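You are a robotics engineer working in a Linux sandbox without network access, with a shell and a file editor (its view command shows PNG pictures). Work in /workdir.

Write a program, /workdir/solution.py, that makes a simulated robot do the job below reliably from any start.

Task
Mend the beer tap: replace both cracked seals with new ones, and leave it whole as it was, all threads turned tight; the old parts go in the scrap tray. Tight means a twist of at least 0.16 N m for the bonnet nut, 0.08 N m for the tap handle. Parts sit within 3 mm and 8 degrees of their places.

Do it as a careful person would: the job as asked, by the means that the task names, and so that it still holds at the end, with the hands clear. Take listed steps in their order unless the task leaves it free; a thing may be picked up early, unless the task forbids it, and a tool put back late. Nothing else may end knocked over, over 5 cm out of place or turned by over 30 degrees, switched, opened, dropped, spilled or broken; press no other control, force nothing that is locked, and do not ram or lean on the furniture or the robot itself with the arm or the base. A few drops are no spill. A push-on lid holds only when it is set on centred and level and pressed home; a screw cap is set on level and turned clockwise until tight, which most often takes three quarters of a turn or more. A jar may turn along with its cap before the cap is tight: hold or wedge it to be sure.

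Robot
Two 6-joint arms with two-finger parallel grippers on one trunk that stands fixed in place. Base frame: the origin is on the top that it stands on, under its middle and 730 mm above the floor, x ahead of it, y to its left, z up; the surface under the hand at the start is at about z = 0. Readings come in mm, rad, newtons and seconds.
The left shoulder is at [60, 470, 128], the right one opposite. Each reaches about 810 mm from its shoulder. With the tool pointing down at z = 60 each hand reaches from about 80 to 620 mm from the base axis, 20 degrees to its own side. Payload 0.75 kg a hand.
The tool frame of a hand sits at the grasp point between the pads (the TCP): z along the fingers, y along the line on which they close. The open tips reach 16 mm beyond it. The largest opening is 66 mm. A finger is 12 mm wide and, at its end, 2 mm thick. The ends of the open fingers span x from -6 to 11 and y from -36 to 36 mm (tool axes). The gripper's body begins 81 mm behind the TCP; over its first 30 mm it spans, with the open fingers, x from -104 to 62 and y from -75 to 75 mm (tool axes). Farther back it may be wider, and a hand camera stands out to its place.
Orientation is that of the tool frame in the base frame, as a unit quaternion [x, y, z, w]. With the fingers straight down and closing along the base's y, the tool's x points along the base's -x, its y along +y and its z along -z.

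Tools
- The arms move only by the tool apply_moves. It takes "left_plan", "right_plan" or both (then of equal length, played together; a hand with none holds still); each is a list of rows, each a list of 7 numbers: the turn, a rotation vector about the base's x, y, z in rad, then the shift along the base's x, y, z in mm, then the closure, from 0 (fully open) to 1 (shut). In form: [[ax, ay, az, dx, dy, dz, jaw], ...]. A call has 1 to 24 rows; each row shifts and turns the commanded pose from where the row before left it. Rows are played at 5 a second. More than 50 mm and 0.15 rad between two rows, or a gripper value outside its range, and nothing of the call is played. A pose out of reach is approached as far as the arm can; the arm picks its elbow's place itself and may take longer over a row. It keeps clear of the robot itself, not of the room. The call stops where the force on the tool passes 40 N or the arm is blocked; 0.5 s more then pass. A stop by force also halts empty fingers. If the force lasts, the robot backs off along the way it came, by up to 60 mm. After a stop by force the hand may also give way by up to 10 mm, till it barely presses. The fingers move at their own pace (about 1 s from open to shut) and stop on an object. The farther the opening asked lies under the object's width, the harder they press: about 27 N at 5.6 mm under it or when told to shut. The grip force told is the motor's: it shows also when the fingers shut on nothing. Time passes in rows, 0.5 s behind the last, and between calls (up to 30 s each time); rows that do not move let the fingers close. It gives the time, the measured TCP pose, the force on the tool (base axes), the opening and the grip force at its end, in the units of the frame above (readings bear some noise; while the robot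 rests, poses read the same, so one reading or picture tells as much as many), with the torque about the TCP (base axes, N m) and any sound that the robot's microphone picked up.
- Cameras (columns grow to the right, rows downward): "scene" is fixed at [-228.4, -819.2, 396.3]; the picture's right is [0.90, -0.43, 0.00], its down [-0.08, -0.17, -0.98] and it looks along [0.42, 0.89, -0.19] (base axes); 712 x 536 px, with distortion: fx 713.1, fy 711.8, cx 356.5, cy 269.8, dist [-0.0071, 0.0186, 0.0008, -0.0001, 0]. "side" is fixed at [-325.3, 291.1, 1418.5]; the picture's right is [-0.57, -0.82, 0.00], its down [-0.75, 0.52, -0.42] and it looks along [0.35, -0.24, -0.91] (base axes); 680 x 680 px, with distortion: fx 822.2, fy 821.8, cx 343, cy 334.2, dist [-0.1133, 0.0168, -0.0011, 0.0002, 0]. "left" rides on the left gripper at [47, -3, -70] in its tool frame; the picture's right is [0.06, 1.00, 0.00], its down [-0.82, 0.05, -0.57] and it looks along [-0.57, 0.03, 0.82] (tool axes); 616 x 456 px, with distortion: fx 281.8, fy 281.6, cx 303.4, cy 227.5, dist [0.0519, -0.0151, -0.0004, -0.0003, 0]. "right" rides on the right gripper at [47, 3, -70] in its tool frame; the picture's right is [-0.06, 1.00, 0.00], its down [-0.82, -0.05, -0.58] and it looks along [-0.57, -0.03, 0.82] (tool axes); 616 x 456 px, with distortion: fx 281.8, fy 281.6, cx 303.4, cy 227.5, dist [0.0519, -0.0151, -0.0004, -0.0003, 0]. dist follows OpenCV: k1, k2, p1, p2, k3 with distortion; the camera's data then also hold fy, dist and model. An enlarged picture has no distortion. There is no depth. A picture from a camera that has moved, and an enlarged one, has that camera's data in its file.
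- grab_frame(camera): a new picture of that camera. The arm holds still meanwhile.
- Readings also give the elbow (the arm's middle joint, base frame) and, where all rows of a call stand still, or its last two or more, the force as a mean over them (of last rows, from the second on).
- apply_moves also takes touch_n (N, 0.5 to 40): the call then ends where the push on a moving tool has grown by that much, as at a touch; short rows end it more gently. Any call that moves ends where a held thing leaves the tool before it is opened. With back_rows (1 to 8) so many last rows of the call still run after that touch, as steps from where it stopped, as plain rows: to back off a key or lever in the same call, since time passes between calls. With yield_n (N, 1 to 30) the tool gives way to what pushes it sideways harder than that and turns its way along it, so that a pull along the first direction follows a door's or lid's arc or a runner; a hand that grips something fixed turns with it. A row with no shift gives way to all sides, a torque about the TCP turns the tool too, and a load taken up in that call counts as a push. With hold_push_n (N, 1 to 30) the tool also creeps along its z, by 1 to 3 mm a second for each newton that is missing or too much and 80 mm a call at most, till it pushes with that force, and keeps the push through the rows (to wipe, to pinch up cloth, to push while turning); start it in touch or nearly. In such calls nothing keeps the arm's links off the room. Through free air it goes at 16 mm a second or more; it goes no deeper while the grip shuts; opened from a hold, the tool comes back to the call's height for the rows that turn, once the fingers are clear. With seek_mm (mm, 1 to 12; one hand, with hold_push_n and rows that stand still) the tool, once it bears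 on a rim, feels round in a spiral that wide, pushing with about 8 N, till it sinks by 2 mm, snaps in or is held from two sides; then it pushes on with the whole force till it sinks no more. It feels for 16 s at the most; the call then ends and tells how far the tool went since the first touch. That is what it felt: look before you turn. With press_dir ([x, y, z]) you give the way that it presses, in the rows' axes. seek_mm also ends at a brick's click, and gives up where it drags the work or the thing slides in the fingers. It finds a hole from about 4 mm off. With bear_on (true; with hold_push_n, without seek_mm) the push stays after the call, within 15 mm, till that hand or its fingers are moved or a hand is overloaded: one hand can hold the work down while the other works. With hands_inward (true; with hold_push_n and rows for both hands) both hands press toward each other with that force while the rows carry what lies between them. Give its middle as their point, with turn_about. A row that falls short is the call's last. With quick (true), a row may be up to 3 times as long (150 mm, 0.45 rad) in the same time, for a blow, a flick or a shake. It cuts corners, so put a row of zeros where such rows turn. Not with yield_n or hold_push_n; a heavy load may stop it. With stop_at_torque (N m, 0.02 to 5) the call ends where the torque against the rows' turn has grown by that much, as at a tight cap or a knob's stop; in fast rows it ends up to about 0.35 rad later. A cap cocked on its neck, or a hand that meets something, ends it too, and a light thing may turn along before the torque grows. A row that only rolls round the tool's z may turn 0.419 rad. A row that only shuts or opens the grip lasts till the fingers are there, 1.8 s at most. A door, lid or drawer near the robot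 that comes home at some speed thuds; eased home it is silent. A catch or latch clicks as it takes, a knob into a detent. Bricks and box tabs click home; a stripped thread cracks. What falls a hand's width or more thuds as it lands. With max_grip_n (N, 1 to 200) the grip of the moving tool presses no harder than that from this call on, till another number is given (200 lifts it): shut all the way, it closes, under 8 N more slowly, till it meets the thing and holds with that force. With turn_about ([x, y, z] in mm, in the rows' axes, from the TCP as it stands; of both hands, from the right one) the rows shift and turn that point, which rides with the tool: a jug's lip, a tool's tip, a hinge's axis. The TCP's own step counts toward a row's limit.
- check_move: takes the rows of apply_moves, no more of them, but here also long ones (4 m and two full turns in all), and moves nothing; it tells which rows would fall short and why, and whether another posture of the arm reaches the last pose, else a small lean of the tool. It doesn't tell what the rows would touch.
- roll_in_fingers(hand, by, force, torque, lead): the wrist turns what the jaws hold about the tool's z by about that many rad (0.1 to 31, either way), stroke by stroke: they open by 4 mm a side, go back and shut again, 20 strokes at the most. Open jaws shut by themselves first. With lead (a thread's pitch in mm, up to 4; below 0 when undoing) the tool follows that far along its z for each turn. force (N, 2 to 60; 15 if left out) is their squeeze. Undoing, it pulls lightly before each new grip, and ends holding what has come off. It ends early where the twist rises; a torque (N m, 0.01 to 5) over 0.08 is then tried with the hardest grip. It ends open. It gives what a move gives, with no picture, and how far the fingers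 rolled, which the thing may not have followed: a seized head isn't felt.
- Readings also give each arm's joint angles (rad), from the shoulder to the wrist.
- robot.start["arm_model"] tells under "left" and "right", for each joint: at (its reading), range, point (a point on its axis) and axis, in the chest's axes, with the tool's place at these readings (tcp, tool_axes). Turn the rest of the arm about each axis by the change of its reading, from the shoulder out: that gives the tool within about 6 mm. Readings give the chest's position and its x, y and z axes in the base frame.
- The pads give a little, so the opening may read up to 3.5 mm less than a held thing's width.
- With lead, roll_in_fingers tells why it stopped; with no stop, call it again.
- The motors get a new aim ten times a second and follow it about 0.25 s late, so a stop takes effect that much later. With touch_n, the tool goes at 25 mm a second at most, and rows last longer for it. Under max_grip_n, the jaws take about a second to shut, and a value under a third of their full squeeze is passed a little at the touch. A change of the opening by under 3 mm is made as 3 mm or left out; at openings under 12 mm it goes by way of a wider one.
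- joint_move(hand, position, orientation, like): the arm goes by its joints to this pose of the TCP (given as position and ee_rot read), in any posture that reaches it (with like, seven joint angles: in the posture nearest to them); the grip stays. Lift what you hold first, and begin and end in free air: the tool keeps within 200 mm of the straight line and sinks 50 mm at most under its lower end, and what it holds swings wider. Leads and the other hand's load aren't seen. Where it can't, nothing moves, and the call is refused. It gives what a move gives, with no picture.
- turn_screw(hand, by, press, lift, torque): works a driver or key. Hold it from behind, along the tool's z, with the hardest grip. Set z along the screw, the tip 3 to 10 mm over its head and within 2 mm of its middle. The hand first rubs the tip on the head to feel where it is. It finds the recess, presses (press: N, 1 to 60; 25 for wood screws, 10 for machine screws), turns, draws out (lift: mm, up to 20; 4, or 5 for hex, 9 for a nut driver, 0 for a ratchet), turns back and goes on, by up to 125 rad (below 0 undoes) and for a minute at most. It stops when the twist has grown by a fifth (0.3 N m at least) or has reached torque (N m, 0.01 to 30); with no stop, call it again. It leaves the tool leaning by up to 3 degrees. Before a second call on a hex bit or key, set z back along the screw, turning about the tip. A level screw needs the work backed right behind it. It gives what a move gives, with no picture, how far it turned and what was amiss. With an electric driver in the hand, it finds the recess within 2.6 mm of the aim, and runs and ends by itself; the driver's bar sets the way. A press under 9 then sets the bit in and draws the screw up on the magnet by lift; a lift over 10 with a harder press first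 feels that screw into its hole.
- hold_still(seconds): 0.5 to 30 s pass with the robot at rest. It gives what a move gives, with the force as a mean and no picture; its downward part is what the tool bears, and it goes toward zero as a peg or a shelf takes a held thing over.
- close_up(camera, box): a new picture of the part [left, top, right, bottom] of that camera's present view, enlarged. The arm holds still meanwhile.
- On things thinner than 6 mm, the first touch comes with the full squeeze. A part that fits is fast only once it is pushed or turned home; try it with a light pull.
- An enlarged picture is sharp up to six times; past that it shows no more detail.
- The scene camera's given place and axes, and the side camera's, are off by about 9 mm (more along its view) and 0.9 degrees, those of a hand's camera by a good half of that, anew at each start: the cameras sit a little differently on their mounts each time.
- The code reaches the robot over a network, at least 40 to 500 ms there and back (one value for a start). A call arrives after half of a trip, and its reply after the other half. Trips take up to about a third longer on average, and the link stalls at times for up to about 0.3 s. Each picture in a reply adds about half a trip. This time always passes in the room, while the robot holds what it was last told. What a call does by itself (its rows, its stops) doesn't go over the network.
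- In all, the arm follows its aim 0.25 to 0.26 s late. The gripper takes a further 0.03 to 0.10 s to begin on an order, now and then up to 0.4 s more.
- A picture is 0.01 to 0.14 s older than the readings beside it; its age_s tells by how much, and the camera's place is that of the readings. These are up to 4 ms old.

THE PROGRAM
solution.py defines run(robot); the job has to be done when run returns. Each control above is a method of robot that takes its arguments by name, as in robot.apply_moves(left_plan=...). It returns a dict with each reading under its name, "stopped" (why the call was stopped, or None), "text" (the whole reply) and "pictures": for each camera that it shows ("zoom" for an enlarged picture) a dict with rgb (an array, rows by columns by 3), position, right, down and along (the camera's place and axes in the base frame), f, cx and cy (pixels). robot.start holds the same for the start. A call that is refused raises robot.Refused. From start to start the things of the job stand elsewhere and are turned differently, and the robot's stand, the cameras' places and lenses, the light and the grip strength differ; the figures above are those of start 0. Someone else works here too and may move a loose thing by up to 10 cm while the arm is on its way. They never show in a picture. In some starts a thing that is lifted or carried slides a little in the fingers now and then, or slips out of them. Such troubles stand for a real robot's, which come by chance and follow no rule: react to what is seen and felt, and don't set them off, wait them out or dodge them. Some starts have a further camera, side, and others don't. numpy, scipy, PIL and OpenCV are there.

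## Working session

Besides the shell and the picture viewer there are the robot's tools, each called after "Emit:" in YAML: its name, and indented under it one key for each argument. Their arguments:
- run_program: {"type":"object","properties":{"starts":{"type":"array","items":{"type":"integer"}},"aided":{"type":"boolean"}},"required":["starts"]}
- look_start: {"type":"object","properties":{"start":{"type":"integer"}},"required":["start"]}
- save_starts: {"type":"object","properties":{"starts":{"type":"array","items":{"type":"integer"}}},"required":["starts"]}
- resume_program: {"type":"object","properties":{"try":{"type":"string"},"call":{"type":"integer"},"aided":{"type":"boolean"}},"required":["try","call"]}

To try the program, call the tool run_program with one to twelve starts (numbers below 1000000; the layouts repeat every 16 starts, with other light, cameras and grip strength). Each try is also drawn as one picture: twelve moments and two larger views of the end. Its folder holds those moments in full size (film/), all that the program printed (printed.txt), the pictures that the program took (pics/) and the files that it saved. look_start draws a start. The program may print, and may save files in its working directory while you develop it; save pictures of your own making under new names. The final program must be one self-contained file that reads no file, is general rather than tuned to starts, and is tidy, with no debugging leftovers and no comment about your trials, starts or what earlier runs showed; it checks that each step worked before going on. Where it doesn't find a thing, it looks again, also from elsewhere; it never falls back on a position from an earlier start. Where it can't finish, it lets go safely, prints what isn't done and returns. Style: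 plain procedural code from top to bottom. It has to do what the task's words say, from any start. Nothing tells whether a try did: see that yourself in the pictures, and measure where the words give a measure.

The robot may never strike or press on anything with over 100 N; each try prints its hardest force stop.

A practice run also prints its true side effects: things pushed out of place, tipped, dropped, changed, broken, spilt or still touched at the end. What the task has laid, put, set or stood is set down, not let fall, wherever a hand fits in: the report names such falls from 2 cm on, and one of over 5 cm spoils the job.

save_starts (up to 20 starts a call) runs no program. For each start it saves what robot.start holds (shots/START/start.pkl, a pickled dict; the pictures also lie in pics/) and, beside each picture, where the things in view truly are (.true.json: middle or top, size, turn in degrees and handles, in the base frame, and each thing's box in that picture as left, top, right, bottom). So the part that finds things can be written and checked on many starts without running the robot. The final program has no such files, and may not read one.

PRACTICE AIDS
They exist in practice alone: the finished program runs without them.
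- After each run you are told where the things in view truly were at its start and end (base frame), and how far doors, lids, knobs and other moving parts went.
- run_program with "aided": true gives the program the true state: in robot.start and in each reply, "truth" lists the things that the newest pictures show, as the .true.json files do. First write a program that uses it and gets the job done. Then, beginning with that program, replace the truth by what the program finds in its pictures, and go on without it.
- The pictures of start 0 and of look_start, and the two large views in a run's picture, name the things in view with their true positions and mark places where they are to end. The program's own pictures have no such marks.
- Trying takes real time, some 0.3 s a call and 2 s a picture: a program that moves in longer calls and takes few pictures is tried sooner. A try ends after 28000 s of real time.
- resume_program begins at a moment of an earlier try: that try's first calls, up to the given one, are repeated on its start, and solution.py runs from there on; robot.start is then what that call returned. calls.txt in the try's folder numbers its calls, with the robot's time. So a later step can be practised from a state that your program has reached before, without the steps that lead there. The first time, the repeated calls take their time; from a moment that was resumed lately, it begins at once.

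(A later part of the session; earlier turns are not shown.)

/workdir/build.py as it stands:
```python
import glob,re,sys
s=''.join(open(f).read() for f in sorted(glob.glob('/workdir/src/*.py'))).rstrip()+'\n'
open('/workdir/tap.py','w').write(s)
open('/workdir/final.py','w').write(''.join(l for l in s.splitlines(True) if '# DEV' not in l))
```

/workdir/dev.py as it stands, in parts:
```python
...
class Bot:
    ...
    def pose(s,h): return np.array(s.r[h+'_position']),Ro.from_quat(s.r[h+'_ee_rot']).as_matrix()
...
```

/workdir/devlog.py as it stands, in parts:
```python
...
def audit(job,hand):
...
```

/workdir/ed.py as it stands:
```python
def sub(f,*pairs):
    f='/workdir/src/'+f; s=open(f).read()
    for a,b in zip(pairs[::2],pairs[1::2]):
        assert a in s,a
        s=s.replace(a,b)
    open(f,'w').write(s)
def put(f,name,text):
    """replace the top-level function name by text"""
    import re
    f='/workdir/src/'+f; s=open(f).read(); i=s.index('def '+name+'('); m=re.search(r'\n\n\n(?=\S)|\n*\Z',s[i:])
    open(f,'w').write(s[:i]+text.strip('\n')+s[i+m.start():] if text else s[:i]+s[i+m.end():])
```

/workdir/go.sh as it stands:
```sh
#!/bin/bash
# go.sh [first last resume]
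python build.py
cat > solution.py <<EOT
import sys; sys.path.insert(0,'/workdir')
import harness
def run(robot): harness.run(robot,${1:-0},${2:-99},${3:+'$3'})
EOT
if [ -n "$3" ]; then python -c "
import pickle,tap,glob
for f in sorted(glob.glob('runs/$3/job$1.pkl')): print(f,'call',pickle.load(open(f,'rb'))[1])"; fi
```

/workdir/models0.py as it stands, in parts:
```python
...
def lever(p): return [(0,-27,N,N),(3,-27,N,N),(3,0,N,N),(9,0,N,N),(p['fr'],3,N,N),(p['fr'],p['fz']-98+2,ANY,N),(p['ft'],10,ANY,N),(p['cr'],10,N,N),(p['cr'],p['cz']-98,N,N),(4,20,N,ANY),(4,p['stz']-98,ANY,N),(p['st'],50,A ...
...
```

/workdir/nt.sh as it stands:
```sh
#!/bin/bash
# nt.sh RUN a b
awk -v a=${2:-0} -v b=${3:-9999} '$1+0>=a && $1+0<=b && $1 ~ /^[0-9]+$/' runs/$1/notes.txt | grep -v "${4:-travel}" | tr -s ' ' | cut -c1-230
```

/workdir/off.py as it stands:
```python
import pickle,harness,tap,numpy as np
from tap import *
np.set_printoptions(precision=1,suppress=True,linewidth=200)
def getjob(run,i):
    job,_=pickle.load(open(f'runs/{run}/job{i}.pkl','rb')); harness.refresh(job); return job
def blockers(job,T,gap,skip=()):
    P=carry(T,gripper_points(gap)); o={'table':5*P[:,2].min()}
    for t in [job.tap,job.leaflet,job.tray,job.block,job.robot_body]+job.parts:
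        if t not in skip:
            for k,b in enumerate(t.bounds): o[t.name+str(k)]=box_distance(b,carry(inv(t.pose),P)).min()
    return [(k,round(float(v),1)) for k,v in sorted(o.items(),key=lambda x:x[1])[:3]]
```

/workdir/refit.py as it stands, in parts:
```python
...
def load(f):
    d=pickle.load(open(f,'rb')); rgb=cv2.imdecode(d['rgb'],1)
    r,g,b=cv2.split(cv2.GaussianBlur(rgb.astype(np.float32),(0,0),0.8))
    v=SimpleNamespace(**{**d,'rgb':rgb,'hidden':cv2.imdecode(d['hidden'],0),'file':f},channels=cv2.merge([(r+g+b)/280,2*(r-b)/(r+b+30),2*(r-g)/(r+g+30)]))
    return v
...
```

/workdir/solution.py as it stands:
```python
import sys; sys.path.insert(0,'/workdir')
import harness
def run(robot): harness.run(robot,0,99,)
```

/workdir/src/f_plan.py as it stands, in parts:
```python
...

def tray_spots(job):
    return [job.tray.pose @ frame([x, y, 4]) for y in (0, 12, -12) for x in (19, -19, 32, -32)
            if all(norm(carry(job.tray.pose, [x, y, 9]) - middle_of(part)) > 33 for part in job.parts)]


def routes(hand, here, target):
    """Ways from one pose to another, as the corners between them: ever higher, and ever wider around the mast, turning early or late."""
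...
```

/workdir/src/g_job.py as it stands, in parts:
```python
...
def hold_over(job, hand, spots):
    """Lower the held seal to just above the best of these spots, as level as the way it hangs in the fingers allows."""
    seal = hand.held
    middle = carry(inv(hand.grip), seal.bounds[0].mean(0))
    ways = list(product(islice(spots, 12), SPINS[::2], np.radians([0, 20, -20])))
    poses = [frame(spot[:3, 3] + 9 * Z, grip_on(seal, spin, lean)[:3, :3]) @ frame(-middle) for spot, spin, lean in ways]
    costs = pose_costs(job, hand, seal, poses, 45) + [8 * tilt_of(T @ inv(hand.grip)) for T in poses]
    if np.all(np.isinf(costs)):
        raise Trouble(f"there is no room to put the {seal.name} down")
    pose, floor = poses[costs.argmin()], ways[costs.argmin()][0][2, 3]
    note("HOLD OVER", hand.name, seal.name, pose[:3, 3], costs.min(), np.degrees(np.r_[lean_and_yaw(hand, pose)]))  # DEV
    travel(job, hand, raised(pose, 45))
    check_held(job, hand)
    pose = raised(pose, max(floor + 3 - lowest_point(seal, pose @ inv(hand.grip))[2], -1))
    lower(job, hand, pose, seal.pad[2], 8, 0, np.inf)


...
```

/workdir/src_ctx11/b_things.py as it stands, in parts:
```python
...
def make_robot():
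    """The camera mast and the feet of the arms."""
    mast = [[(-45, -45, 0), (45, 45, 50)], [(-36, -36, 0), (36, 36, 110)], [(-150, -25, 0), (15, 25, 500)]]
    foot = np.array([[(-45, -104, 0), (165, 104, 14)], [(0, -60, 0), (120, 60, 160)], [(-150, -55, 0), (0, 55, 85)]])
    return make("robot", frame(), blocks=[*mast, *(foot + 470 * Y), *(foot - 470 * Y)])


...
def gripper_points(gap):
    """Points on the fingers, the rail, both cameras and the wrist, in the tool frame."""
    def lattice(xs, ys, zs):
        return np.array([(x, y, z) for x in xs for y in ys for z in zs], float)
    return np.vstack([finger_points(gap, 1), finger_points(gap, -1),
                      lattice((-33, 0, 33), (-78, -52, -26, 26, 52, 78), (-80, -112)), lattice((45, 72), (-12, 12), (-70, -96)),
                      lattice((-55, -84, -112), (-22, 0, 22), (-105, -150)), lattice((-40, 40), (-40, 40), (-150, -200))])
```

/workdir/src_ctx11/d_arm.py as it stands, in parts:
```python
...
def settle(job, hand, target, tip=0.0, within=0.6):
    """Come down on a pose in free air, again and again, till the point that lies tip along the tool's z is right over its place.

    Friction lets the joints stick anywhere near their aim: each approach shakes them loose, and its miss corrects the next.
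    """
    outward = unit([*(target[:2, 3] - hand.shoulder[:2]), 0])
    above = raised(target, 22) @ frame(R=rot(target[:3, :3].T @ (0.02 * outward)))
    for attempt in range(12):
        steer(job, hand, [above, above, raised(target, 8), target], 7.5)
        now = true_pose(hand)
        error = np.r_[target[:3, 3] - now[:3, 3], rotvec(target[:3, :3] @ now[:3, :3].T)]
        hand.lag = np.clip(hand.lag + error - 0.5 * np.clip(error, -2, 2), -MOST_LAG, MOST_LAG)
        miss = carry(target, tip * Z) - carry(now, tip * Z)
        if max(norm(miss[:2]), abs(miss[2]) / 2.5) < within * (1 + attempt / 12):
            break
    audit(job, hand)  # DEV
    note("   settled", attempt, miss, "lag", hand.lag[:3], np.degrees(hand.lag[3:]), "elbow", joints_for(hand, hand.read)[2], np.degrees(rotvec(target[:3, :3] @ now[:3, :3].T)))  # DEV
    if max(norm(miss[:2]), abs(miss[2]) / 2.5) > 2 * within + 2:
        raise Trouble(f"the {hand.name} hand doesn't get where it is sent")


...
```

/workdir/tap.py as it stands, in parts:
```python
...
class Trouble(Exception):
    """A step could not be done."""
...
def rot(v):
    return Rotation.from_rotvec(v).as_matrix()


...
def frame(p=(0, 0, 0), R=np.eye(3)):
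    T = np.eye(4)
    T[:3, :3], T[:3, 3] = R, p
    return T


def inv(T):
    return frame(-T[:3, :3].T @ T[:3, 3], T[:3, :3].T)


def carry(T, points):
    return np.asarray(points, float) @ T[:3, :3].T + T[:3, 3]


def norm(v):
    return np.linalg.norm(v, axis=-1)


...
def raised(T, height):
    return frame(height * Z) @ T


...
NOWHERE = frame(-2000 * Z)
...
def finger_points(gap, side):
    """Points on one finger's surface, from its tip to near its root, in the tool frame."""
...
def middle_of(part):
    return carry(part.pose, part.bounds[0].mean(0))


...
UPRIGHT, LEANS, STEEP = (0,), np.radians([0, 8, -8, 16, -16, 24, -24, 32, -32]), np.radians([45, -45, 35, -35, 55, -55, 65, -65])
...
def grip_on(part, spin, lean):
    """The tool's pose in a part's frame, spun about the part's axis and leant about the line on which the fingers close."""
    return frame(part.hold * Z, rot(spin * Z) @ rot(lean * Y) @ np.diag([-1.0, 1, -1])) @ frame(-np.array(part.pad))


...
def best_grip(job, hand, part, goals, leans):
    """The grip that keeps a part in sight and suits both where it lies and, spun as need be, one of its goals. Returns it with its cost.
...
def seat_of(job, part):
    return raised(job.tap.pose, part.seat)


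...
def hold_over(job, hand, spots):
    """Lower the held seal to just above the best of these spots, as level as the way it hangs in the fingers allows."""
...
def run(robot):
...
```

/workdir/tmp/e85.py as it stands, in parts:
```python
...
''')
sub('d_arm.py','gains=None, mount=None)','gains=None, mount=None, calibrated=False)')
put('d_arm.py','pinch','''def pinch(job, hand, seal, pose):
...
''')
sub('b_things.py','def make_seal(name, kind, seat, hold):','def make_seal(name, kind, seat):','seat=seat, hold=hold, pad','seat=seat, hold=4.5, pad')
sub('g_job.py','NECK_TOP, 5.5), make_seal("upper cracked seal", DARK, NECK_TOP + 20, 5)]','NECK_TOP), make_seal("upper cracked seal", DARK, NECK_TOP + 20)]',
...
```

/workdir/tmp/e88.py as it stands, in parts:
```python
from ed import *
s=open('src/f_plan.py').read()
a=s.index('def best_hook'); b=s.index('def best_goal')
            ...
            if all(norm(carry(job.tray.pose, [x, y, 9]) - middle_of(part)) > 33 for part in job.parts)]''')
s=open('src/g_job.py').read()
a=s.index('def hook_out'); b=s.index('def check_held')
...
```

```bash
cd /workdir && python - <<'E'
import cv2,numpy as np
a=cv2.imread('runs/078_start99/film/07_679s.png'); b=cv2.imread('runs/078_start85/film/06_609s.png'); c=cv2.imread('runs/078_start85/film/11_1665s.png')
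print(a.shape,b.shape)
g=lambda im:(255*(im/255.)**0.55).astype(np.uint8)
cv2.imwrite('tmp/m.png',np.hstack([g(a),g(b)]))
E
```

```text
(400, 640, 3) (400, 640, 3)
```

View /workdir/tmp/m.png

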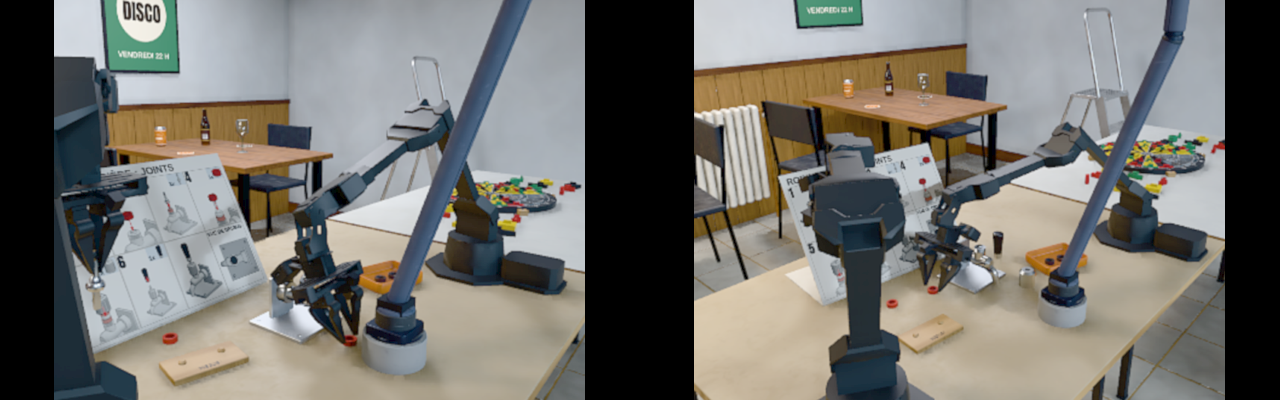

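```bash
cd /workdir && cat > tmp/c3.py <<'E'
from off import *
import glob,re,sys
from multiprocessing import Pool
tap.note=lambda *a:None
def gp(zlow,xs):
    def gripper_points(gap):
        def lattice(xs, ys, zs):
            return np.array([(x, y, z) for x in xs for y in ys for z in zs], float)
        return np.vstack([finger_points(gap, 1), finger_points(gap, -1),
                      lattice((-33, 0, 33), (-78, -52, -26, 26, 52, 78), (-80, -112)), lattice((45, 72), (-12, 12), (-70, -96)),
                      lattice(xs, (-22, 0, 22), (zlow, -150)), lattice((-40, 40), (-40, 40), (-150, -200))])
    return gripper_points
def one(run):
    out=run+' L%2d '%(int(run.split('start')[1])%16)
    job=getjob(run,4)
    for z,xs in ((-105,(-55,-84,-112)),(-92,(-55,-82,-108))):
        tap.gripper_points=gp(z,xs)
        seat=[seat_of(job,job.new[0])]
        out+=' | '
        for s in job.new:
            lp=job.lever.pose
            a=[best_grip(job,h,s,seat,LEANS)[1] for h in job.hands]
            job.lever.pose=NOWHERE; b=best_grip(job,job.hands[1],s,seat,LEANS)[1]; job.lever.pose=lp
            out+='(%3d,%4d) L%4.0f R%4.0f R0%4.0f  '%(*s.pose[:2,3],*a,b)
    return out
runs=[f.split('/')[1] for f in glob.glob('runs/07[578]*/job4.pkl')]
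runs.sort(key=lambda r:int(r.split('start')[1])%16)
with Pool(4) as p:
    for o in p.imap(one,runs): print(o,flush=True)
E
nproc; time ./py tmp/c3.py
```

```text
2
078_start96 L 0  | (110, 109) L   9 R  10 R0   9  (158,-109) L inf R  13 R0  13   | (110, 109) L   9 R   9 R0   9  (158,-109) L inf R  13 R0  13  
077_start80 L 0  | (111, 108) L   9 R   9 R0   9  (158,-109) L inf R  13 R0  13   | (111, 108) L   9 R   9 R0   9  (158,-109) L inf R  13 R0  13  
078_start80 L 0  | (110, 108) L   9 R   9 R0   9  (158,-109) L inf R  13 R0  13   | (110, 108) L   9 R   9 R0   9  (158,-109) L inf R  13 R0  13  
078_start81 L 1  | (218, 105) L   6 R  10 R0  10  (196, -13) L inf R inf R0 inf   | (218, 105) L   6 R  10 R0  10  (196, -13) L inf R inf R0 inf  
077_start81 L 1  | (218, 105) L   6 R  10 R0  10  (195, -14) L inf R inf R0 inf   | (218, 105) L   6 R  10 R0  10  (195, -14) L inf R inf R0 inf  
078_start97 L 1  | (217, 104) L   6 R  11 R0  11  (197, -15) L  20 R  20 R0  20   | (217, 104) L   6 R  11 R0  11  (197, -15) L  20 R  20 R0  20  
077_start82 L 2  | (189,-137) L inf R   7 R0   7  (192, 269) L   9 R inf R0 inf   | (189,-137) L inf R   7 R0   7  (192, 269) L   9 R inf R0 inf  
075_start66 L 2  | (189,-135) L inf R   8 R0   7  (191, 269) L  10 R inf R0 inf   | (189,-135) L inf R   8 R0   7  (191, 269) L  10 R inf R0 inf  
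077_start83 L 3  | (321, 190) L   6 R inf R0 inf  ( 92,  14) L inf R inf R0 inf   | (321, 190) L   6 R inf R0 inf  ( 92,  14) L inf R inf R0 inf  
078_start99 L 3  | (321, 190) L   6 R inf R0 inf  ( 85,  19) L inf R inf R0  15   | (321, 190) L   6 R inf R0 inf  ( 85,  19) L inf R inf R0 inf  
075_start68 L 4  | (259, 139) L  10 R  17 R0  17  (283, 221) L  10 R inf R0 inf   | (259, 139) L  10 R  17 R0  17  (283, 221) L  10 R inf R0 inf  
078_start84 L 4  | (256, 137) L  10 R  17 R0  17  (280, 219) L  10 R inf R0 inf   | (256, 137) L  10 R  17 R0  17  (280, 219) L  10 R inf R0 inf  
075_start69 L 5  | (274, 116) L   7 R  14 R0  13  (300, 215) L   7 R inf R0 inf   | (274, 116) L   7 R  14 R0  14  (300, 215) L   7 R inf R0 inf  
078_start85 L 5  | (274, 116) L   7 R  14 R0  14  (300, 215) L   7 R inf R0 inf   | (274, 116) L   7 R  14 R0  14  (300, 215) L   7 R inf R0 inf  
078_start86 L 6  | (172,   4) L  13 R   7 R0   6  (301, 284) L  13 R inf R0 inf   | (172,   4) L  13 R   7 R0   7  (301, 284) L  13 R inf R0 inf  
075_start70 L 6  | (172,   5) L  13 R   7 R0   6  (301, 284) L  13 R inf R0 inf   | (172,   5) L  13 R   7 R0   7  (301, 284) L  13 R inf R0 inf  
078_start87 L 7  | (263, 271) L   6 R inf R0 inf  (104, 102) L   6 R   9 R0   9   | (263, 271) L   6 R inf R0 inf  (104, 102) L   6 R   9 R0   9  
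075_start71 L 7  | (262, 272) L   6 R inf R0 inf  (103, 103) L   6 R   9 R0   9   | (262, 272) L   6 R inf R0 inf  (103, 103) L   6 R   9 R0   9  
075_start72 L 8  | (184,  99) L   6 R  10 R0  10  ( 97, 277) L  14 R inf R0 inf   | (184,  99) L   6 R  10 R0  10  ( 97, 277) L  14 R inf R0 inf  
077_start88 L 8  | (186,  96) L   6 R  10 R0  10  (100, 274) L  15 R inf R0 inf   | (186,  96) L   6 R  10 R0  10  (100, 274) L  15 R inf R0 inf  
077_start89 L 9  | (256, 202) L  10 R inf R0 inf  (257, -20) L  13 R  15 R0  15   | (256, 202) L  10 R inf R0 inf  (257, -20) L  13 R  16 R0  15  
075_start73 L 9  | (258, 203) L   9 R inf R0 inf  (256, -20) L  16 R  16 R0  16   | (258, 203) L   9 R inf R0 inf  (256, -20) L  16 R  16 R0  16  
075_start74 L10  | (153,  49) L   7 R  14 R0  11  (358, 108) L  12 R inf R0 inf   | (153,  49) L   7 R  14 R0  11  (358, 108) L  12 R inf R0 inf  
078_start90 L10  | (148,  50) L   7 R  13 R0  11  (353, 110) L  12 R inf R0 inf   | (148,  50) L   7 R  13 R0  11  (353, 110) L  12 R inf R0 inf  
077_start75 L11  | (282,  85) L   8 R  14 R0  14  (210, 151) L   7 R  24 R0  15   | (282,  85) L   8 R  14 R0  14  (210, 151) L   7 R  24 R0  18  
078_start91 L11  | (276,  86) L   9 R  15 R0  14  (204, 153) L   7 R  19 R0  15   | (276,  86) L   9 R  15 R0  14  (204, 153) L   7 R  19 R0  17  
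077_start76 L12  | (109, 166) L   6 R  18 R0  18  (156, 337) L   7 R inf R0 inf   | (109, 166) L   6 R  18 R0  18  (156, 337) L   7 R inf R0 inf  
077_start77 L13  | (345, 114) L  11 R inf R0 inf  (186, 160) L   6 R  17 R0  16   | (345, 114) L  11 R inf R0 inf  (186, 160) L   6 R  17 R0  16  
075_start61 L13  | (345, 113) L  12 R inf R0 inf  (186, 160) L   6 R  17 R0  16   | (345, 113) L  12 R inf R0 inf  (186, 160) L   6 R  17 R0  16  
077_start78 L14  | (230,  88) L  10 R  10 R0  10  (258, 258) L  10 R inf R0 inf   | (230,  88) L  10 R  10 R0  10  (258, 258) L  10 R inf R0 inf  
077_start79 L15  | (137,  94) L inf R inf R0 inf  (217, 144) L   7 R inf R0  15   | (137,  94) L inf R inf R0 inf  (217, 144) L   7 R inf R0  18  
078_start95 L15  | (137,  95) L  18 R inf R0 inf  (217, 143) L   7 R  24 R0  15   | (137,  95) L  18 R inf R0 inf  (217, 143) L   7 R  24 R0  18  
075_start63 L15  | (217, 143) L   7 R inf R0  15  (137,  94) L  18 R inf R0 inf   | (217, 143) L   7 R inf R0  19  (137,  94) L  18 R inf R0 inf  
077_start111 L15  | (136,  94) L  17 R inf R0 inf  (217, 142) L   7 R  21 R0  15   | (136,  94) L  17 R inf R0 inf  (217, 142) L   7 R  21 R0  19  
real	0m58.619s
user	1m55.169s
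sys	0m0.185s
```

```bash
cd /workdir && cat > tmp/c2.py <<'E'
import glob,re,numpy as np,pickle
rows=[]
for f in sorted(glob.glob('runs/07[2578]*/notes.txt')):
    d=f.split('/')[1]
    if ' == 0 ' not in open(f).readline(): continue
    L=pickle.load(open(f'runs/{d}/log.pkl','rb'))
    for l in open(f):
        m=re.match(r'\s*(\d+)\s+settled (\d+) \[(.*?)\] lag \[(.*?)\].*elbow ([\d.]+)',l)
        if m:
            miss=np.array(m[3].split(),float); lag=np.array(m[4].split(),float); c=int(m[1]); n=int(m[2])
            P=[]
            for k in range(c-n-1,c+1):
                nm,kw,r=L[k]
                if nm!='apply_moves': continue
                h='left' if 'left_plan' in kw else 'right'
                P.append(r[h+'_wrist_force'][2])
            rows.append((d,c,n,miss,lag,float(m[5]),np.array(P)))
print(len(rows))
mx=np.array([r[6][-(r[2]+1):].max() for r in rows]); print(np.percentile(mx,[50,90,99,99.5,99.9]))
for r,m in zip(rows,mx):
    if m>9 or r[2]==11: print(r[0],r[1],r[2],r[3],r[4],r[5],r[6].round().astype(int))
E
python tmp/c2.py | cut -c1-190 | tail -70
```

```text
1639
[ 4.8    6.    12.578 23.7   26.881]
072_start63 543 0 [ 0.6 -0.3 -2.4] [-2.7 -2.3 -2.6] 1.77 [10]
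072_start64 318 11 [-1.1 -1.3 -9. ] [ -3.4  -6.1 -14. ] 2.54 [6 3 2 2 6 4 3 4 4 5 4 4]
072_start67 569 1 [ 0.1 -1.7  0.7] [-0.9 -6.4 -0.3] 0.54 [-12  10  11]
075_start69 318 4 [-0.7 -0.  -1.8] [-1.6  1.7 -3.9] 0.71 [ 5  4  8  9 13]
075_start69 325 5 [ 0.  -0.  -1.6] [ -1.8   1.3 -10. ] 0.72 [ 8 13 14 11 15 16 18]
075_start69 338 7 [-0.2  0.5 -1.2] [ -4.1   0.6 -14. ] 0.71 [ 4 18 18 21 20 21 20 21 20]
075_start71 585 1 [ 0.3 -1.7  1.5] [-0.5 -4.1 -3. ] 0.69 [-11   8   9]
078_start80 310 11 [ 0.  -2.8 -8.8] [  0.3  -8.  -14. ] 2.55 [5 5 5 3 2 0 4 4 3 3 3 4]
078_start85 332 11 [ 0.1 -1.3 -4.5] [ -1.    0.9 -14. ] 0.74 [12 14 19 22 22 18 21 20 22 21 21 20]
078_start85 345 11 [-2.1 -0.1 -4.8] [ -1.8   2.1 -14. ] 0.74 [20 21 21 23 22 21 22 23 22 21 22 20 24]
078_start85 362 11 [ 0.8  0.2 -4.6] [ -0.4   2.  -14. ] 0.75 [ 0 23 23 22 23 23 25 22 21 23 22 24 24]
078_start85 379 11 [-0.7  1.3 -3.7] [ -0.7   1.9 -14. ] 0.74 [ 0 23 22 24 24 24 26 25 24 25 22 23 24]
078_start85 396 11 [ 0.5  1.  -3.6] [ -1.2   2.1 -14. ] 0.74 [23 24 24 26 26 25 25 27 26 24 26 25 26]
078_start85 413 11 [ 0.9  0.8 -3.2] [  1.8   1.7 -14. ] 0.74 [23 26 26 24 23 28 26 26 25 26 27 24 25]
078_start85 430 11 [ 0.2  0.2 -4.3] [  1.3   1.8 -14. ] 0.75 [21 26 26 26 26 27 26 26 27 26 27 27 26]
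078_start85 596 11 [ 0.8  0.9 -1.9] [3.2 1.6 6.8] 0.82 [4 5 5 4 5 5 4 4 5 4 4 4]
078_start85 820 2 [-1.5 -1.   0.4] [-2.3 -1.6  2.4] 0.45 [-10   0   9   9]
078_start87 548 1 [-0.1 -0.7  1. ] [-1.8 -3.9 -2. ] 0.66 [-10   9   9]
078_start90 346 11 [-0.9  0.7 -1. ] [-2.6  0.5 -4.1] 0.92 [4 5 5 4 3 3 5 4 5 7 4 1]
078_start96 312 11 [ 2.   2.1 -6.2] [ -0.2   0.8 -14. ] 2.55 [4 4 4 4 4 4 4 4 4 3 2 1]
078_start99 350 11 [ 2.8 -0.5 -4.2] [  8.  -8. -14.] 1.17 [10 12 16 18 20 20 22 23 23 22 22 22]
078_start99 363 11 [ 2.5  0.3 -4.2] [  8.   -6.9 -14. ] 1.17 [21 23 24 20 22 22 22 21 24 21 23 23 22]
078_start99 380 11 [ 2.5 -0.3 -3.9] [  8.  -7. -14.] 1.17 [22 23 21 22 22 23 22 22 22 22 22 23 23]
078_start99 397 11 [ 2.6  1.2 -4.8] [  8.   -7.1 -14. ] 1.17 [22 23 22 23 22 21 21 22 21 23 24 23 23]
078_start99 414 11 [ 2.9  0.2 -4.5] [  8.   -7.9 -14. ] 1.17 [24 23 23 22 23 22 21 22 22 23 21 24 22]
078_start99 431 11 [ 3.1 -0.8 -4.6] [  8.  -8. -14.] 1.17 [20 22 22 24 24 22 22 22 22 24 23 22 22]
078_start99 448 11 [ 2.3  0.2 -3.9] [  8.   -7.9 -14. ] 1.17 [20 22 22 22 24 24 23 23 21 23 23 24 23]
078_start99 685 1 [-0.7  0.3  0.7] [-2.  -4.9 -2.6] 0.5 [-12  11  11]
```

```bash
cd /workdir && cat > tmp/e89.py <<'E'
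from ed import *
sub('b_things.py',"lattice((-55, -84, -112), (-22, 0, 22), (-105, -150))","lattice((-55, -82, -108), (-22, 0, 22), (-92, -150))",
    "[(0, -60, 0), (120, 60, 160)]","[(0, -70, 0), (120, 70, 160)]")
put('f_plan.py','tray_spots','''def tray_spots(job):
    """Free places in the tray; first those far from the arm's own foot, which it keeps well clear of."""
    spots = [job.tray.pose @ frame([x, y, 4]) for y in (0, 12, -12) for x in (0, 18, -18, 35, -35)]
    return sorted((spot for spot in spots if all(norm(spot[:3, 3] + 5 * Z - middle_of(part)) > 33 for part in job.parts)),
                  key=lambda spot: -norm(spot[:3, 3] - job.hands[1].shoulder))
''')
sub('g_job.py',"product(islice(spots, 12),","product(islice(spots, 15),")
sub('d_arm.py',"""    above = raised(target, 22) @ frame(R=rot(target[:3, :3].T @ (0.02 * outward)))
""","""    above, lag = raised(target, 22) @ frame(R=rot(target[:3, :3].T @ (0.02 * outward))), hand.lag
""","""            break
    audit(job, hand)""","""            break
        if hand.push > 15 and miss[2] < -2:
            hand.lag = lag
            raise Trouble(f"the {hand.name} hand bears on something")
    audit(job, hand)""")
E
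./py tmp/e89.py && ./go.sh && cat tmp/s6.py | head -40
```

```text
from off import *
import tap,time,devlog
calls=[]
def mock(f,ret=None):
    def g(*a,**k):
        calls.append((f,[x[:3,3].round(1).tolist() for x in a if isinstance(x,np.ndarray)]+[x for x in a if isinstance(x,(int,float))])); return ret
    setattr(tap,f,g)
for f in ('open_jaws','travel','settle','sight_tap','lower','steer','let_go','check_held','sight_part'): mock(f)
mock('look_at',True)
tap.note=lambda *a:print('  ',*a)
for run in ('077_start80','077_start77','077_start88'):
  for sw in (0,0.8):
    job=getjob(run,6); h=job.hands[1]; s=job.old[0]; h.held=s; h.grip=grip_on(s,0,sw); t=time.time()
    hold_over(job,h,tray_spots(job)); print(calls,round(time.time()-t,1)); calls.clear()
t=time.time(); s.pose=frame([250,-100,100]); put_aside(job,h); print(calls,time.time()-t); calls.clear()
job=getjob('077_start81',9); s=job.new[1]
for yaw in (0,0.5,1.2,1.57):
    s.pose=frame([230,-25,12.4],rot(yaw*Z)@rot(np.pi/2*Y))@frame(-5*Z); t=time.time()
    nudge(job,s); print(calls,s.pose[:3,3],time.time()-t); calls.clear()
```

```bash
cd /workdir && cat > tmp/s7.py <<'E'
from off import *
import tap,time,glob
def mock(f,ret=None): setattr(tap,f,lambda *a,**k: ret)
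for f in ('travel','lower','check_held'): mock(f)
last=[None]
def note(*a): last[0]=a
tap.note=note
seen=set()
for f in sorted(glob.glob('runs/07[578]*/job3.pkl'))[::-1]:
    run=f.split('/')[1]; k=int(run.split('start')[1])%16
    if k in seen: continue
    seen.add(k); job=getjob(run,3); h=job.hands[1]; out=f'{run} L{k} tray {job.tray.pose[:2,3]}'
    for s in job.old[::-1]:
        h.held=s; h.grip=grip_on(s,0,0)
        hold_over(job,h,tray_spots(job)); p=last[0][3]; s.pose=frame([p[0],p[1],4]); 
        out+=f' | {carry(inv(job.tray.pose),p)[:2]} c{last[0][4]:.1f} {last[0][5]}'
    print(out)
E
./py tmp/s7.py
```

```text
078_start99 L3 tray [ 172.5 -257.5] | [ 19.  -14.7] c2.8 [ 0. -0.  0. -0.] | [-17.    9.3] c2.8 [ 0. -0.  0. -0.]
078_start97 L1 tray [ 180. -235.] | [ 16.5 -14.5] c2.8 [ 0. -0.  0.  0.] | [-20.9   0. ] c3.1 [  0.  -0.   0. -60.]
078_start96 L0 tray [  72.5 -312.5] | [ 17.7 -14.9] c2.8 [ 0. -0.  0.  0.] | [-15.6 -13.7] c7.4 [ 0. -0.  0. 60.]
078_start95 L15 tray [ 190.  -167.5] | [ 17.5 -14.9] c2.8 [ 0. -0.  0.  0.] | [-17.    9.3] c3.0 [ 0. -0.  0. 30.]
078_start91 L11 tray [ 125. -215.] | [ 18.3 -14.9] c2.8 [ 0. -0.  0.  0.] | [-17.7   9.1] c2.8 [ 0. -0.  0.  0.]
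078_start90 L10 tray [ 277.5 -162.5] | [16.3 -2.4] c2.8 [ 0. -0.  0.  0.] | [-20.6  -1.2] c3.0 [  0.  -0.   0. -30.]
078_start87 L7 tray [ 155. -185.] | [ 18.5 -14.9] c2.8 [ 0. -0.  0.  0.] | [-17.5   9.1] c2.8 [ 0. -0.  0.  0.]
078_start86 L6 tray [ 290. -280.] | [ 16.6 -14.5] c2.8 [ 0. -0.  0. -0.] | [-20.9   0. ] c3.1 [  0.  -0.   0. -60.]
078_start85 L5 tray [ 135. -185.] | [19.   9.3] c2.8 [ 0. -0.  0.  0.] | [-15.1  -0.5] c3.1 [ 0. -0.  0. 60.]
078_start84 L4 tray [ 140. -265.] | [ 17.7 -14.9] c2.8 [ 0. -0.  0.  0.] | [-16.8   9.4] c3.0 [ 0. -0.  0. 30.]
077_start89 L9 tray [ 217.5 -252.5] | [ 17.5 -14.9] c2.8 [ 0. -0.  0. -0.] | [-17.    9.3] c3.0 [ 0. -0.  0. 30.]
077_start88 L8 tray [ 287.5 -207.5] | [  0.  -14.9] c2.8 [ 0. -0.  0.  0.] | [-32.1   0. ] c3.3 [ 0. -0.  0. 90.]
077_start82 L2 tray [ 150. -285.] | [ 17.7 -14.9] c2.8 [ 0. -0.  0.  0.] | [-16.8   9.4] c3.0 [ 0. -0.  0. 30.]
077_start78 L14 tray [ 195.  -282.5] | [ 19.  -14.7] c2.8 [ 0. -0.  0. -0.] | [-17.    9.3] c2.8 [ 0. -0.  0. -0.]
077_start77 L13 tray [ 297.5 -170. ] | [ 19.4 -14.5] c2.8 [ 0. -0.  0. -0.] | [-16.6  -2.5] c2.8 [ 0. -0.  0. -0.]
077_start76 L12 tray [ 190.  -192.5] | [ 17.5 -14.9] c2.8 [ 0. -0.  0.  0.] | [-17.    9.3] c3.0 [ 0. -0.  0. 30.]
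```

```bash
cd /workdir && cat > tmp/e90.py <<'E'
from ed import *
put('f_plan.py','tray_spots','''def tray_spots(job):
    return [job.tray.pose @ frame([x, y, 4]) for y in (0, 12, -12) for x in (19, -19, 32, -32)
            if all(norm(carry(job.tray.pose, [x, y, 9]) - middle_of(part)) > 33 for part in job.parts)]
''')
sub('g_job.py',"product(islice(spots, 15),","product(islice(spots, 12),")
E
./py tmp/e90.py && ./go.sh && sed -i "s/if k in seen: continue/if k in seen and k: continue/" tmp/s7.py && ./py tmp/s7.py | grep 'L0\|L2 '; ./go.sh 6 7 '078_start[89][06]'
```

```text
078_start96 L0 tray [  72.5 -312.5] | [18.7 -2.9] c2.8 [ 0. -0.  0.  0.] | [-12.8   7.7] c8.8 [-17.3  10.    0.   60. ]
078_start80 L0 tray [  72.5 -310. ] | [18.7 -2.9] c2.8 [ 0. -0.  0.  0.] | [-16.6 -13.7] c5.9 [ 0. -0.  0. 60.]
077_start82 L2 tray [ 150. -285.] | [18.7 -2.9] c2.8 [ 0. -0.  0.  0.] | [-21.6  -1.2] c3.2 [  0.  -0.   0. -60.]
077_start80 L0 tray [  72.5 -310. ] | [18.7 -2.9] c2.8 [ 0. -0.  0.  0.] | [-16.6 -13.7] c5.9 [ 0. -0.  0. 60.]
runs/078_start80/job6.pkl call 268
runs/078_start86/job6.pkl call 263
runs/078_start90/job6.pkl call 264
runs/078_start96/job6.pkl call 267
```

Emit:
resume_program:
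  try: "runs/078_start80"
  call: 268
  aided: true

```text
start 80: the program ran to its end; ended at 541 s after 0 calls; force stops 0; side effects: tap lever is still touched; picture: runs/079_start80/film.png
truly, at the start (base frame, mm): new seal middle [105.0, 112.0, 5.0], turned 77.0 degrees; tap lever middle [125.0, -50.0, 109.0], turned -90.0 degrees; new seal middle [159.0, -115.0, 11.0], turned -80.0 degrees; bonnet nut middle [125.0, -50.0, 103.0], turned -90.0 degrees; tap handle middle [125.0, -50.0, 175.0], turned -90.0 degrees; tap scrap top [77.0, -318.0, 4.0], turned -82.0 degrees; spares block middle [196.0, 199.0, 8.0], turned -78.0 degrees; scrap tray middle [77.0, -318.0, 13.0], turned -82.0 degrees
truly, at the end (base frame, mm): new seal middle [105.0, 112.0, 5.0], turned 77.0 degrees; tap lever middle [226.0, 353.0, 173.0], turned -6.0 degrees; new seal middle [159.0, -115.0, 11.0], turned -80.0 degrees; bonnet nut middle [188.0, 68.0, 20.0], turned -85.0 degrees; tap handle middle [178.0, -272.0, 35.0], turned -172.0 degrees; cracked seal middle [125.0, -51.0, 93.0], turned -93.0 degrees; cracked seal middle [74.0, -303.0, 9.0], turned -82.0 degrees; tap scrap top [77.0, -318.0, 4.0], turned -82.0 degrees; scrap tray middle [77.0, -318.0, 13.0], turned -82.0 degrees; spares block middle [196.0, 199.0, 8.0], turned -78.0 degrees; leaflet middle [359.0, 35.0, 133.0], turned -89.0 degrees
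0 [] FileNotFoundError(2, 'No such file or directory') Traceback (most recent call last):
  File "/workdir/harness.py", line 16, in run
    job,robot.base=pickle.load(open(f'/workdir/runs/{resume}/job{first}.pkl','rb')); job.robot=robot; refresh(job)
                               ~~~~^^^^^^^^^^^^^^^^^^^^^^^^^^^^^^^^^^^^^^^^^^^^^^^
FileNotFoundError: [Errno 2] No such file or directory: '/workdir/runs/078_start[89][06]/job6.pkl'
```

Emit:
resume_program:
  try: "runs/078_start96"
  call: 267
  aided: true

```text
start 96: the program ran to its end; ended at 435 s after 0 calls; force stops 0; side effects: tap lever is still touched; picture: runs/080_start96/film.png
truly, at the start (base frame, mm): new seal middle [105.0, 112.0, 5.0], turned 77.0 degrees; new seal middle [159.0, -115.0, 11.0], turned -80.0 degrees; bonnet nut middle [125.0, -50.0, 103.0], turned -90.0 degrees; tap handle middle [125.0, -50.0, 175.0], turned -90.0 degrees; tap scrap top [77.0, -318.0, 4.0], turned -82.0 degrees; scrap tray middle [77.0, -318.0, 13.0], turned -82.0 degrees; spares block middle [196.0, 199.0, 8.0], turned -78.0 degrees
truly, at the end (base frame, mm): new seal middle [105.0, 112.0, 5.0], turned 77.0 degrees; tap lever middle [226.0, 353.0, 174.0], turned -1.0 degrees; new seal middle [159.0, -115.0, 11.0], turned -80.0 degrees; bonnet nut middle [189.0, 68.0, 20.0], turned -130.0 degrees; tap handle middle [199.0, -273.0, 35.0], turned -175.0 degrees; cracked seal middle [125.0, -51.0, 93.0], turned -103.0 degrees; tap scrap top [77.0, -318.0, 4.0], turned -82.0 degrees; scrap tray middle [77.0, -318.0, 13.0], turned -82.0 degrees; spares block middle [196.0, 199.0, 8.0], turned -78.0 degrees; leaflet middle [359.0, 35.0, 133.0], turned -89.0 degrees
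0 [] FileNotFoundError(2, 'No such file or directory') Traceback (most recent call last):
  File "/workdir/harness.py", line 16, in run
    job,robot.base=pickle.load(open(f'/workdir/runs/{resume}/job{first}.pkl','rb')); job.robot=robot; refresh(job)
                               ~~~~^^^^^^^^^^^^^^^^^^^^^^^^^^^^^^^^^^^^^^^^^^^^^^^
FileNotFoundError: [Errno 2] No such file or directory: '/workdir/runs/078_start[89][06]/job6.pkl'
```

```bash
cd /workdir && ./go.sh 6 7 '078_start*' | grep 'start80\|start96'
```

```text
runs/078_start80/job6.pkl call 268
runs/078_start96/job6.pkl call 267
```

Emit:
resume_program:
  try: "runs/078_start80"
  call: 268
  aided: true

```text
start 80: the program ran to its end; ended at 614 s after 42 calls; force stops 0; side effects: tap lever is still touched; picture: runs/081_start80/film.png
truly, at the start (base frame, mm): new seal middle [105.0, 112.0, 5.0], turned 77.0 degrees; tap lever middle [125.0, -50.0, 109.0], turned -90.0 degrees; new seal middle [159.0, -115.0, 11.0], turned -80.0 degrees; bonnet nut middle [125.0, -50.0, 103.0], turned -90.0 degrees; tap handle middle [125.0, -50.0, 175.0], turned -90.0 degrees; tap scrap top [77.0, -318.0, 4.0], turned -82.0 degrees; spares block middle [196.0, 199.0, 8.0], turned -78.0 degrees; scrap tray middle [77.0, -318.0, 13.0], turned -82.0 degrees
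truly, at the end (base frame, mm): new seal middle [105.0, 112.0, 5.0], turned 77.0 degrees; tap lever middle [224.0, 355.0, 172.0], turned -6.0 degrees; new seal middle [159.0, -115.0, 11.0], turned -80.0 degrees; bonnet nut middle [188.0, 68.0, 20.0], turned -85.0 degrees; tap handle middle [178.0, -272.0, 35.0], turned -172.0 degrees; cracked seal middle [64.0, -343.0, 9.0], turned -44.0 degrees; cracked seal middle [74.0, -303.0, 9.0], turned -82.0 degrees; tap scrap top [77.0, -318.0, 4.0], turned -82.0 degrees; scrap tray middle [77.0, -318.0, 13.0], turned -82.0 degrees; spares block middle [196.0, 199.0, 8.0], turned -78.0 degrees; leaflet middle [359.0, 35.0, 133.0], turned -89.0 degrees
resumed 078_start80 6 0.8
done 310
```

Emit:
resume_program:
  try: "runs/078_start96"
  call: 267
  aided: true

```text
start 96: the program ran to its end; ended at 492 s after 42 calls; force stops 0; side effects: tap lever is still touched; picture: runs/082_start96/film.png
truly, at the start (base frame, mm): new seal middle [105.0, 112.0, 5.0], turned 77.0 degrees; new seal middle [159.0, -115.0, 11.0], turned -80.0 degrees; bonnet nut middle [125.0, -50.0, 103.0], turned -90.0 degrees; tap handle middle [125.0, -50.0, 175.0], turned -90.0 degrees; tap scrap top [77.0, -318.0, 4.0], turned -82.0 degrees; scrap tray middle [77.0, -318.0, 13.0], turned -82.0 degrees; spares block middle [196.0, 199.0, 8.0], turned -78.0 degrees
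truly, at the end (base frame, mm): new seal middle [105.0, 112.0, 5.0], turned 77.0 degrees; tap lever middle [224.0, 355.0, 173.0], turned -1.0 degrees; new seal middle [159.0, -115.0, 11.0], turned -80.0 degrees; bonnet nut middle [189.0, 68.0, 20.0], turned -130.0 degrees; tap handle middle [199.0, -273.0, 35.0], turned -175.0 degrees; cracked seal middle [64.0, -343.0, 9.0], turned -48.0 degrees; cracked seal middle [73.0, -298.0, 9.0], turned -98.0 degrees; tap scrap top [77.0, -318.0, 4.0], turned -82.0 degrees; scrap tray middle [77.0, -318.0, 13.0], turned -82.0 degrees; spares block middle [196.0, 199.0, 8.0], turned -78.0 degrees; leaflet middle [359.0, 35.0, 133.0], turned -89.0 degrees
resumed 078_start96 6 0.6
done 309
```

```bash
cd /workdir && for r in 081_start80 082_start96; do ./nt.sh $r 290 400 'xxx' | cut -c1-170; done
```

```text
292 pinch 21.40 24.20 15.63 -2.87
292 gap 24.20
295 in hand 0.86 1 [2.6 0.0 17.3] [-0.0 0.7 0.0]
295 HOLD OVER right lower cracked seal [70.4 -331.9 23.4] 9.84 [-17.3 10.0 0.0 60.0]
295 travel right [70.4 -331.9 68.4] via [140.0 68.4] merit 0.00
298 in hand 0.91 1 [2.5 0.0 17.3] [-0.0 0.7 0.0]
299 settled 0 [0.5 -0.9 -1.0] lag [0.3 -0.2 -2.0] [0.1 -0.1 0.2] elbow 2.40 [-0.3 0.1 0.1]
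299 down 8 [-0.5 0.9 9.0] 0.00
300 down 5 [-1.0 -0.3 5.6] 1.10
301 down 2 [-0.8 -0.0 2.9] 1.00
302 down 0.50 [-0.7 0.1 0.9] 1.00
303 down -1.00 [-0.7 0.0 -0.2] 0.30
307 loose lower cracked seal 0.70 [65.6 -340.3 4.1] 1 66344455555544005000000050
307 travel right [77.5 -317.5 150.0] via [58.9 150.0] merit 0.00
310 tray [0.0 0.0 0.0]
310 TRUTH [(w seal,105,112,5,77,0),( lever,224,355,172,-6,5),(w seal,159,-115,11,-80,31),(et nut,188,68,20,-85,0),(handle,178,-272,35,-172,0),(d seal,64,-343,9,-44,0),(d 
290 pinch 21.40 23.40 11.03 -1.11
290 gap 23.40
293 in hand 0.92 1 [3.0 0.2 19.0] [-0.0 0.4 0.0]
293 HOLD OVER right lower cracked seal [70.4 -331.9 24.8] 9.09 [-17.3 10.0 0.0 60.0]
293 travel right [70.4 -331.9 69.8] via [140.7 69.8] merit -0.11
296 in hand 1.00 1 [3.0 0.2 19.0] [-0.1 0.6 0.0]
298 settled 1 [0.5 -0.3 -0.4] lag [0.7 -0.1 0.9] [0.3 -0.3 0.3] elbow 2.39 [0.1 0.1 -0.0]
298 down 8 [-0.5 0.3 8.4] 0.00
299 down 5 [-0.3 0.7 5.7] -2.10
300 down 2 [-0.4 -0.5 2.9] 0.10
301 down 0.50 [-0.1 0.1 0.9] 0.30
302 down -1.00 [-0.4 0.4 -0.2] -1.10
306 loose lower cracked seal 0.77 [65.7 -340.8 4.4] 2 77544344444454004000000000
306 travel right [75.0 -317.5 150.0] via [58.6 150.0] merit 0.00
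309 tray [2.5 0.0 0.0]
309 TRUTH [(w seal,105,112,5,77,0),( lever,224,355,173,-1,7),(w seal,159,-115,11,-80,31),(et nut,189,68,20,-130,0),(handle,199,-273,35,-175,0),(d seal,64,-343,9,-48,0),(d
```

```bash
cd /workdir && ./go.sh
```

```text
(no output)
```

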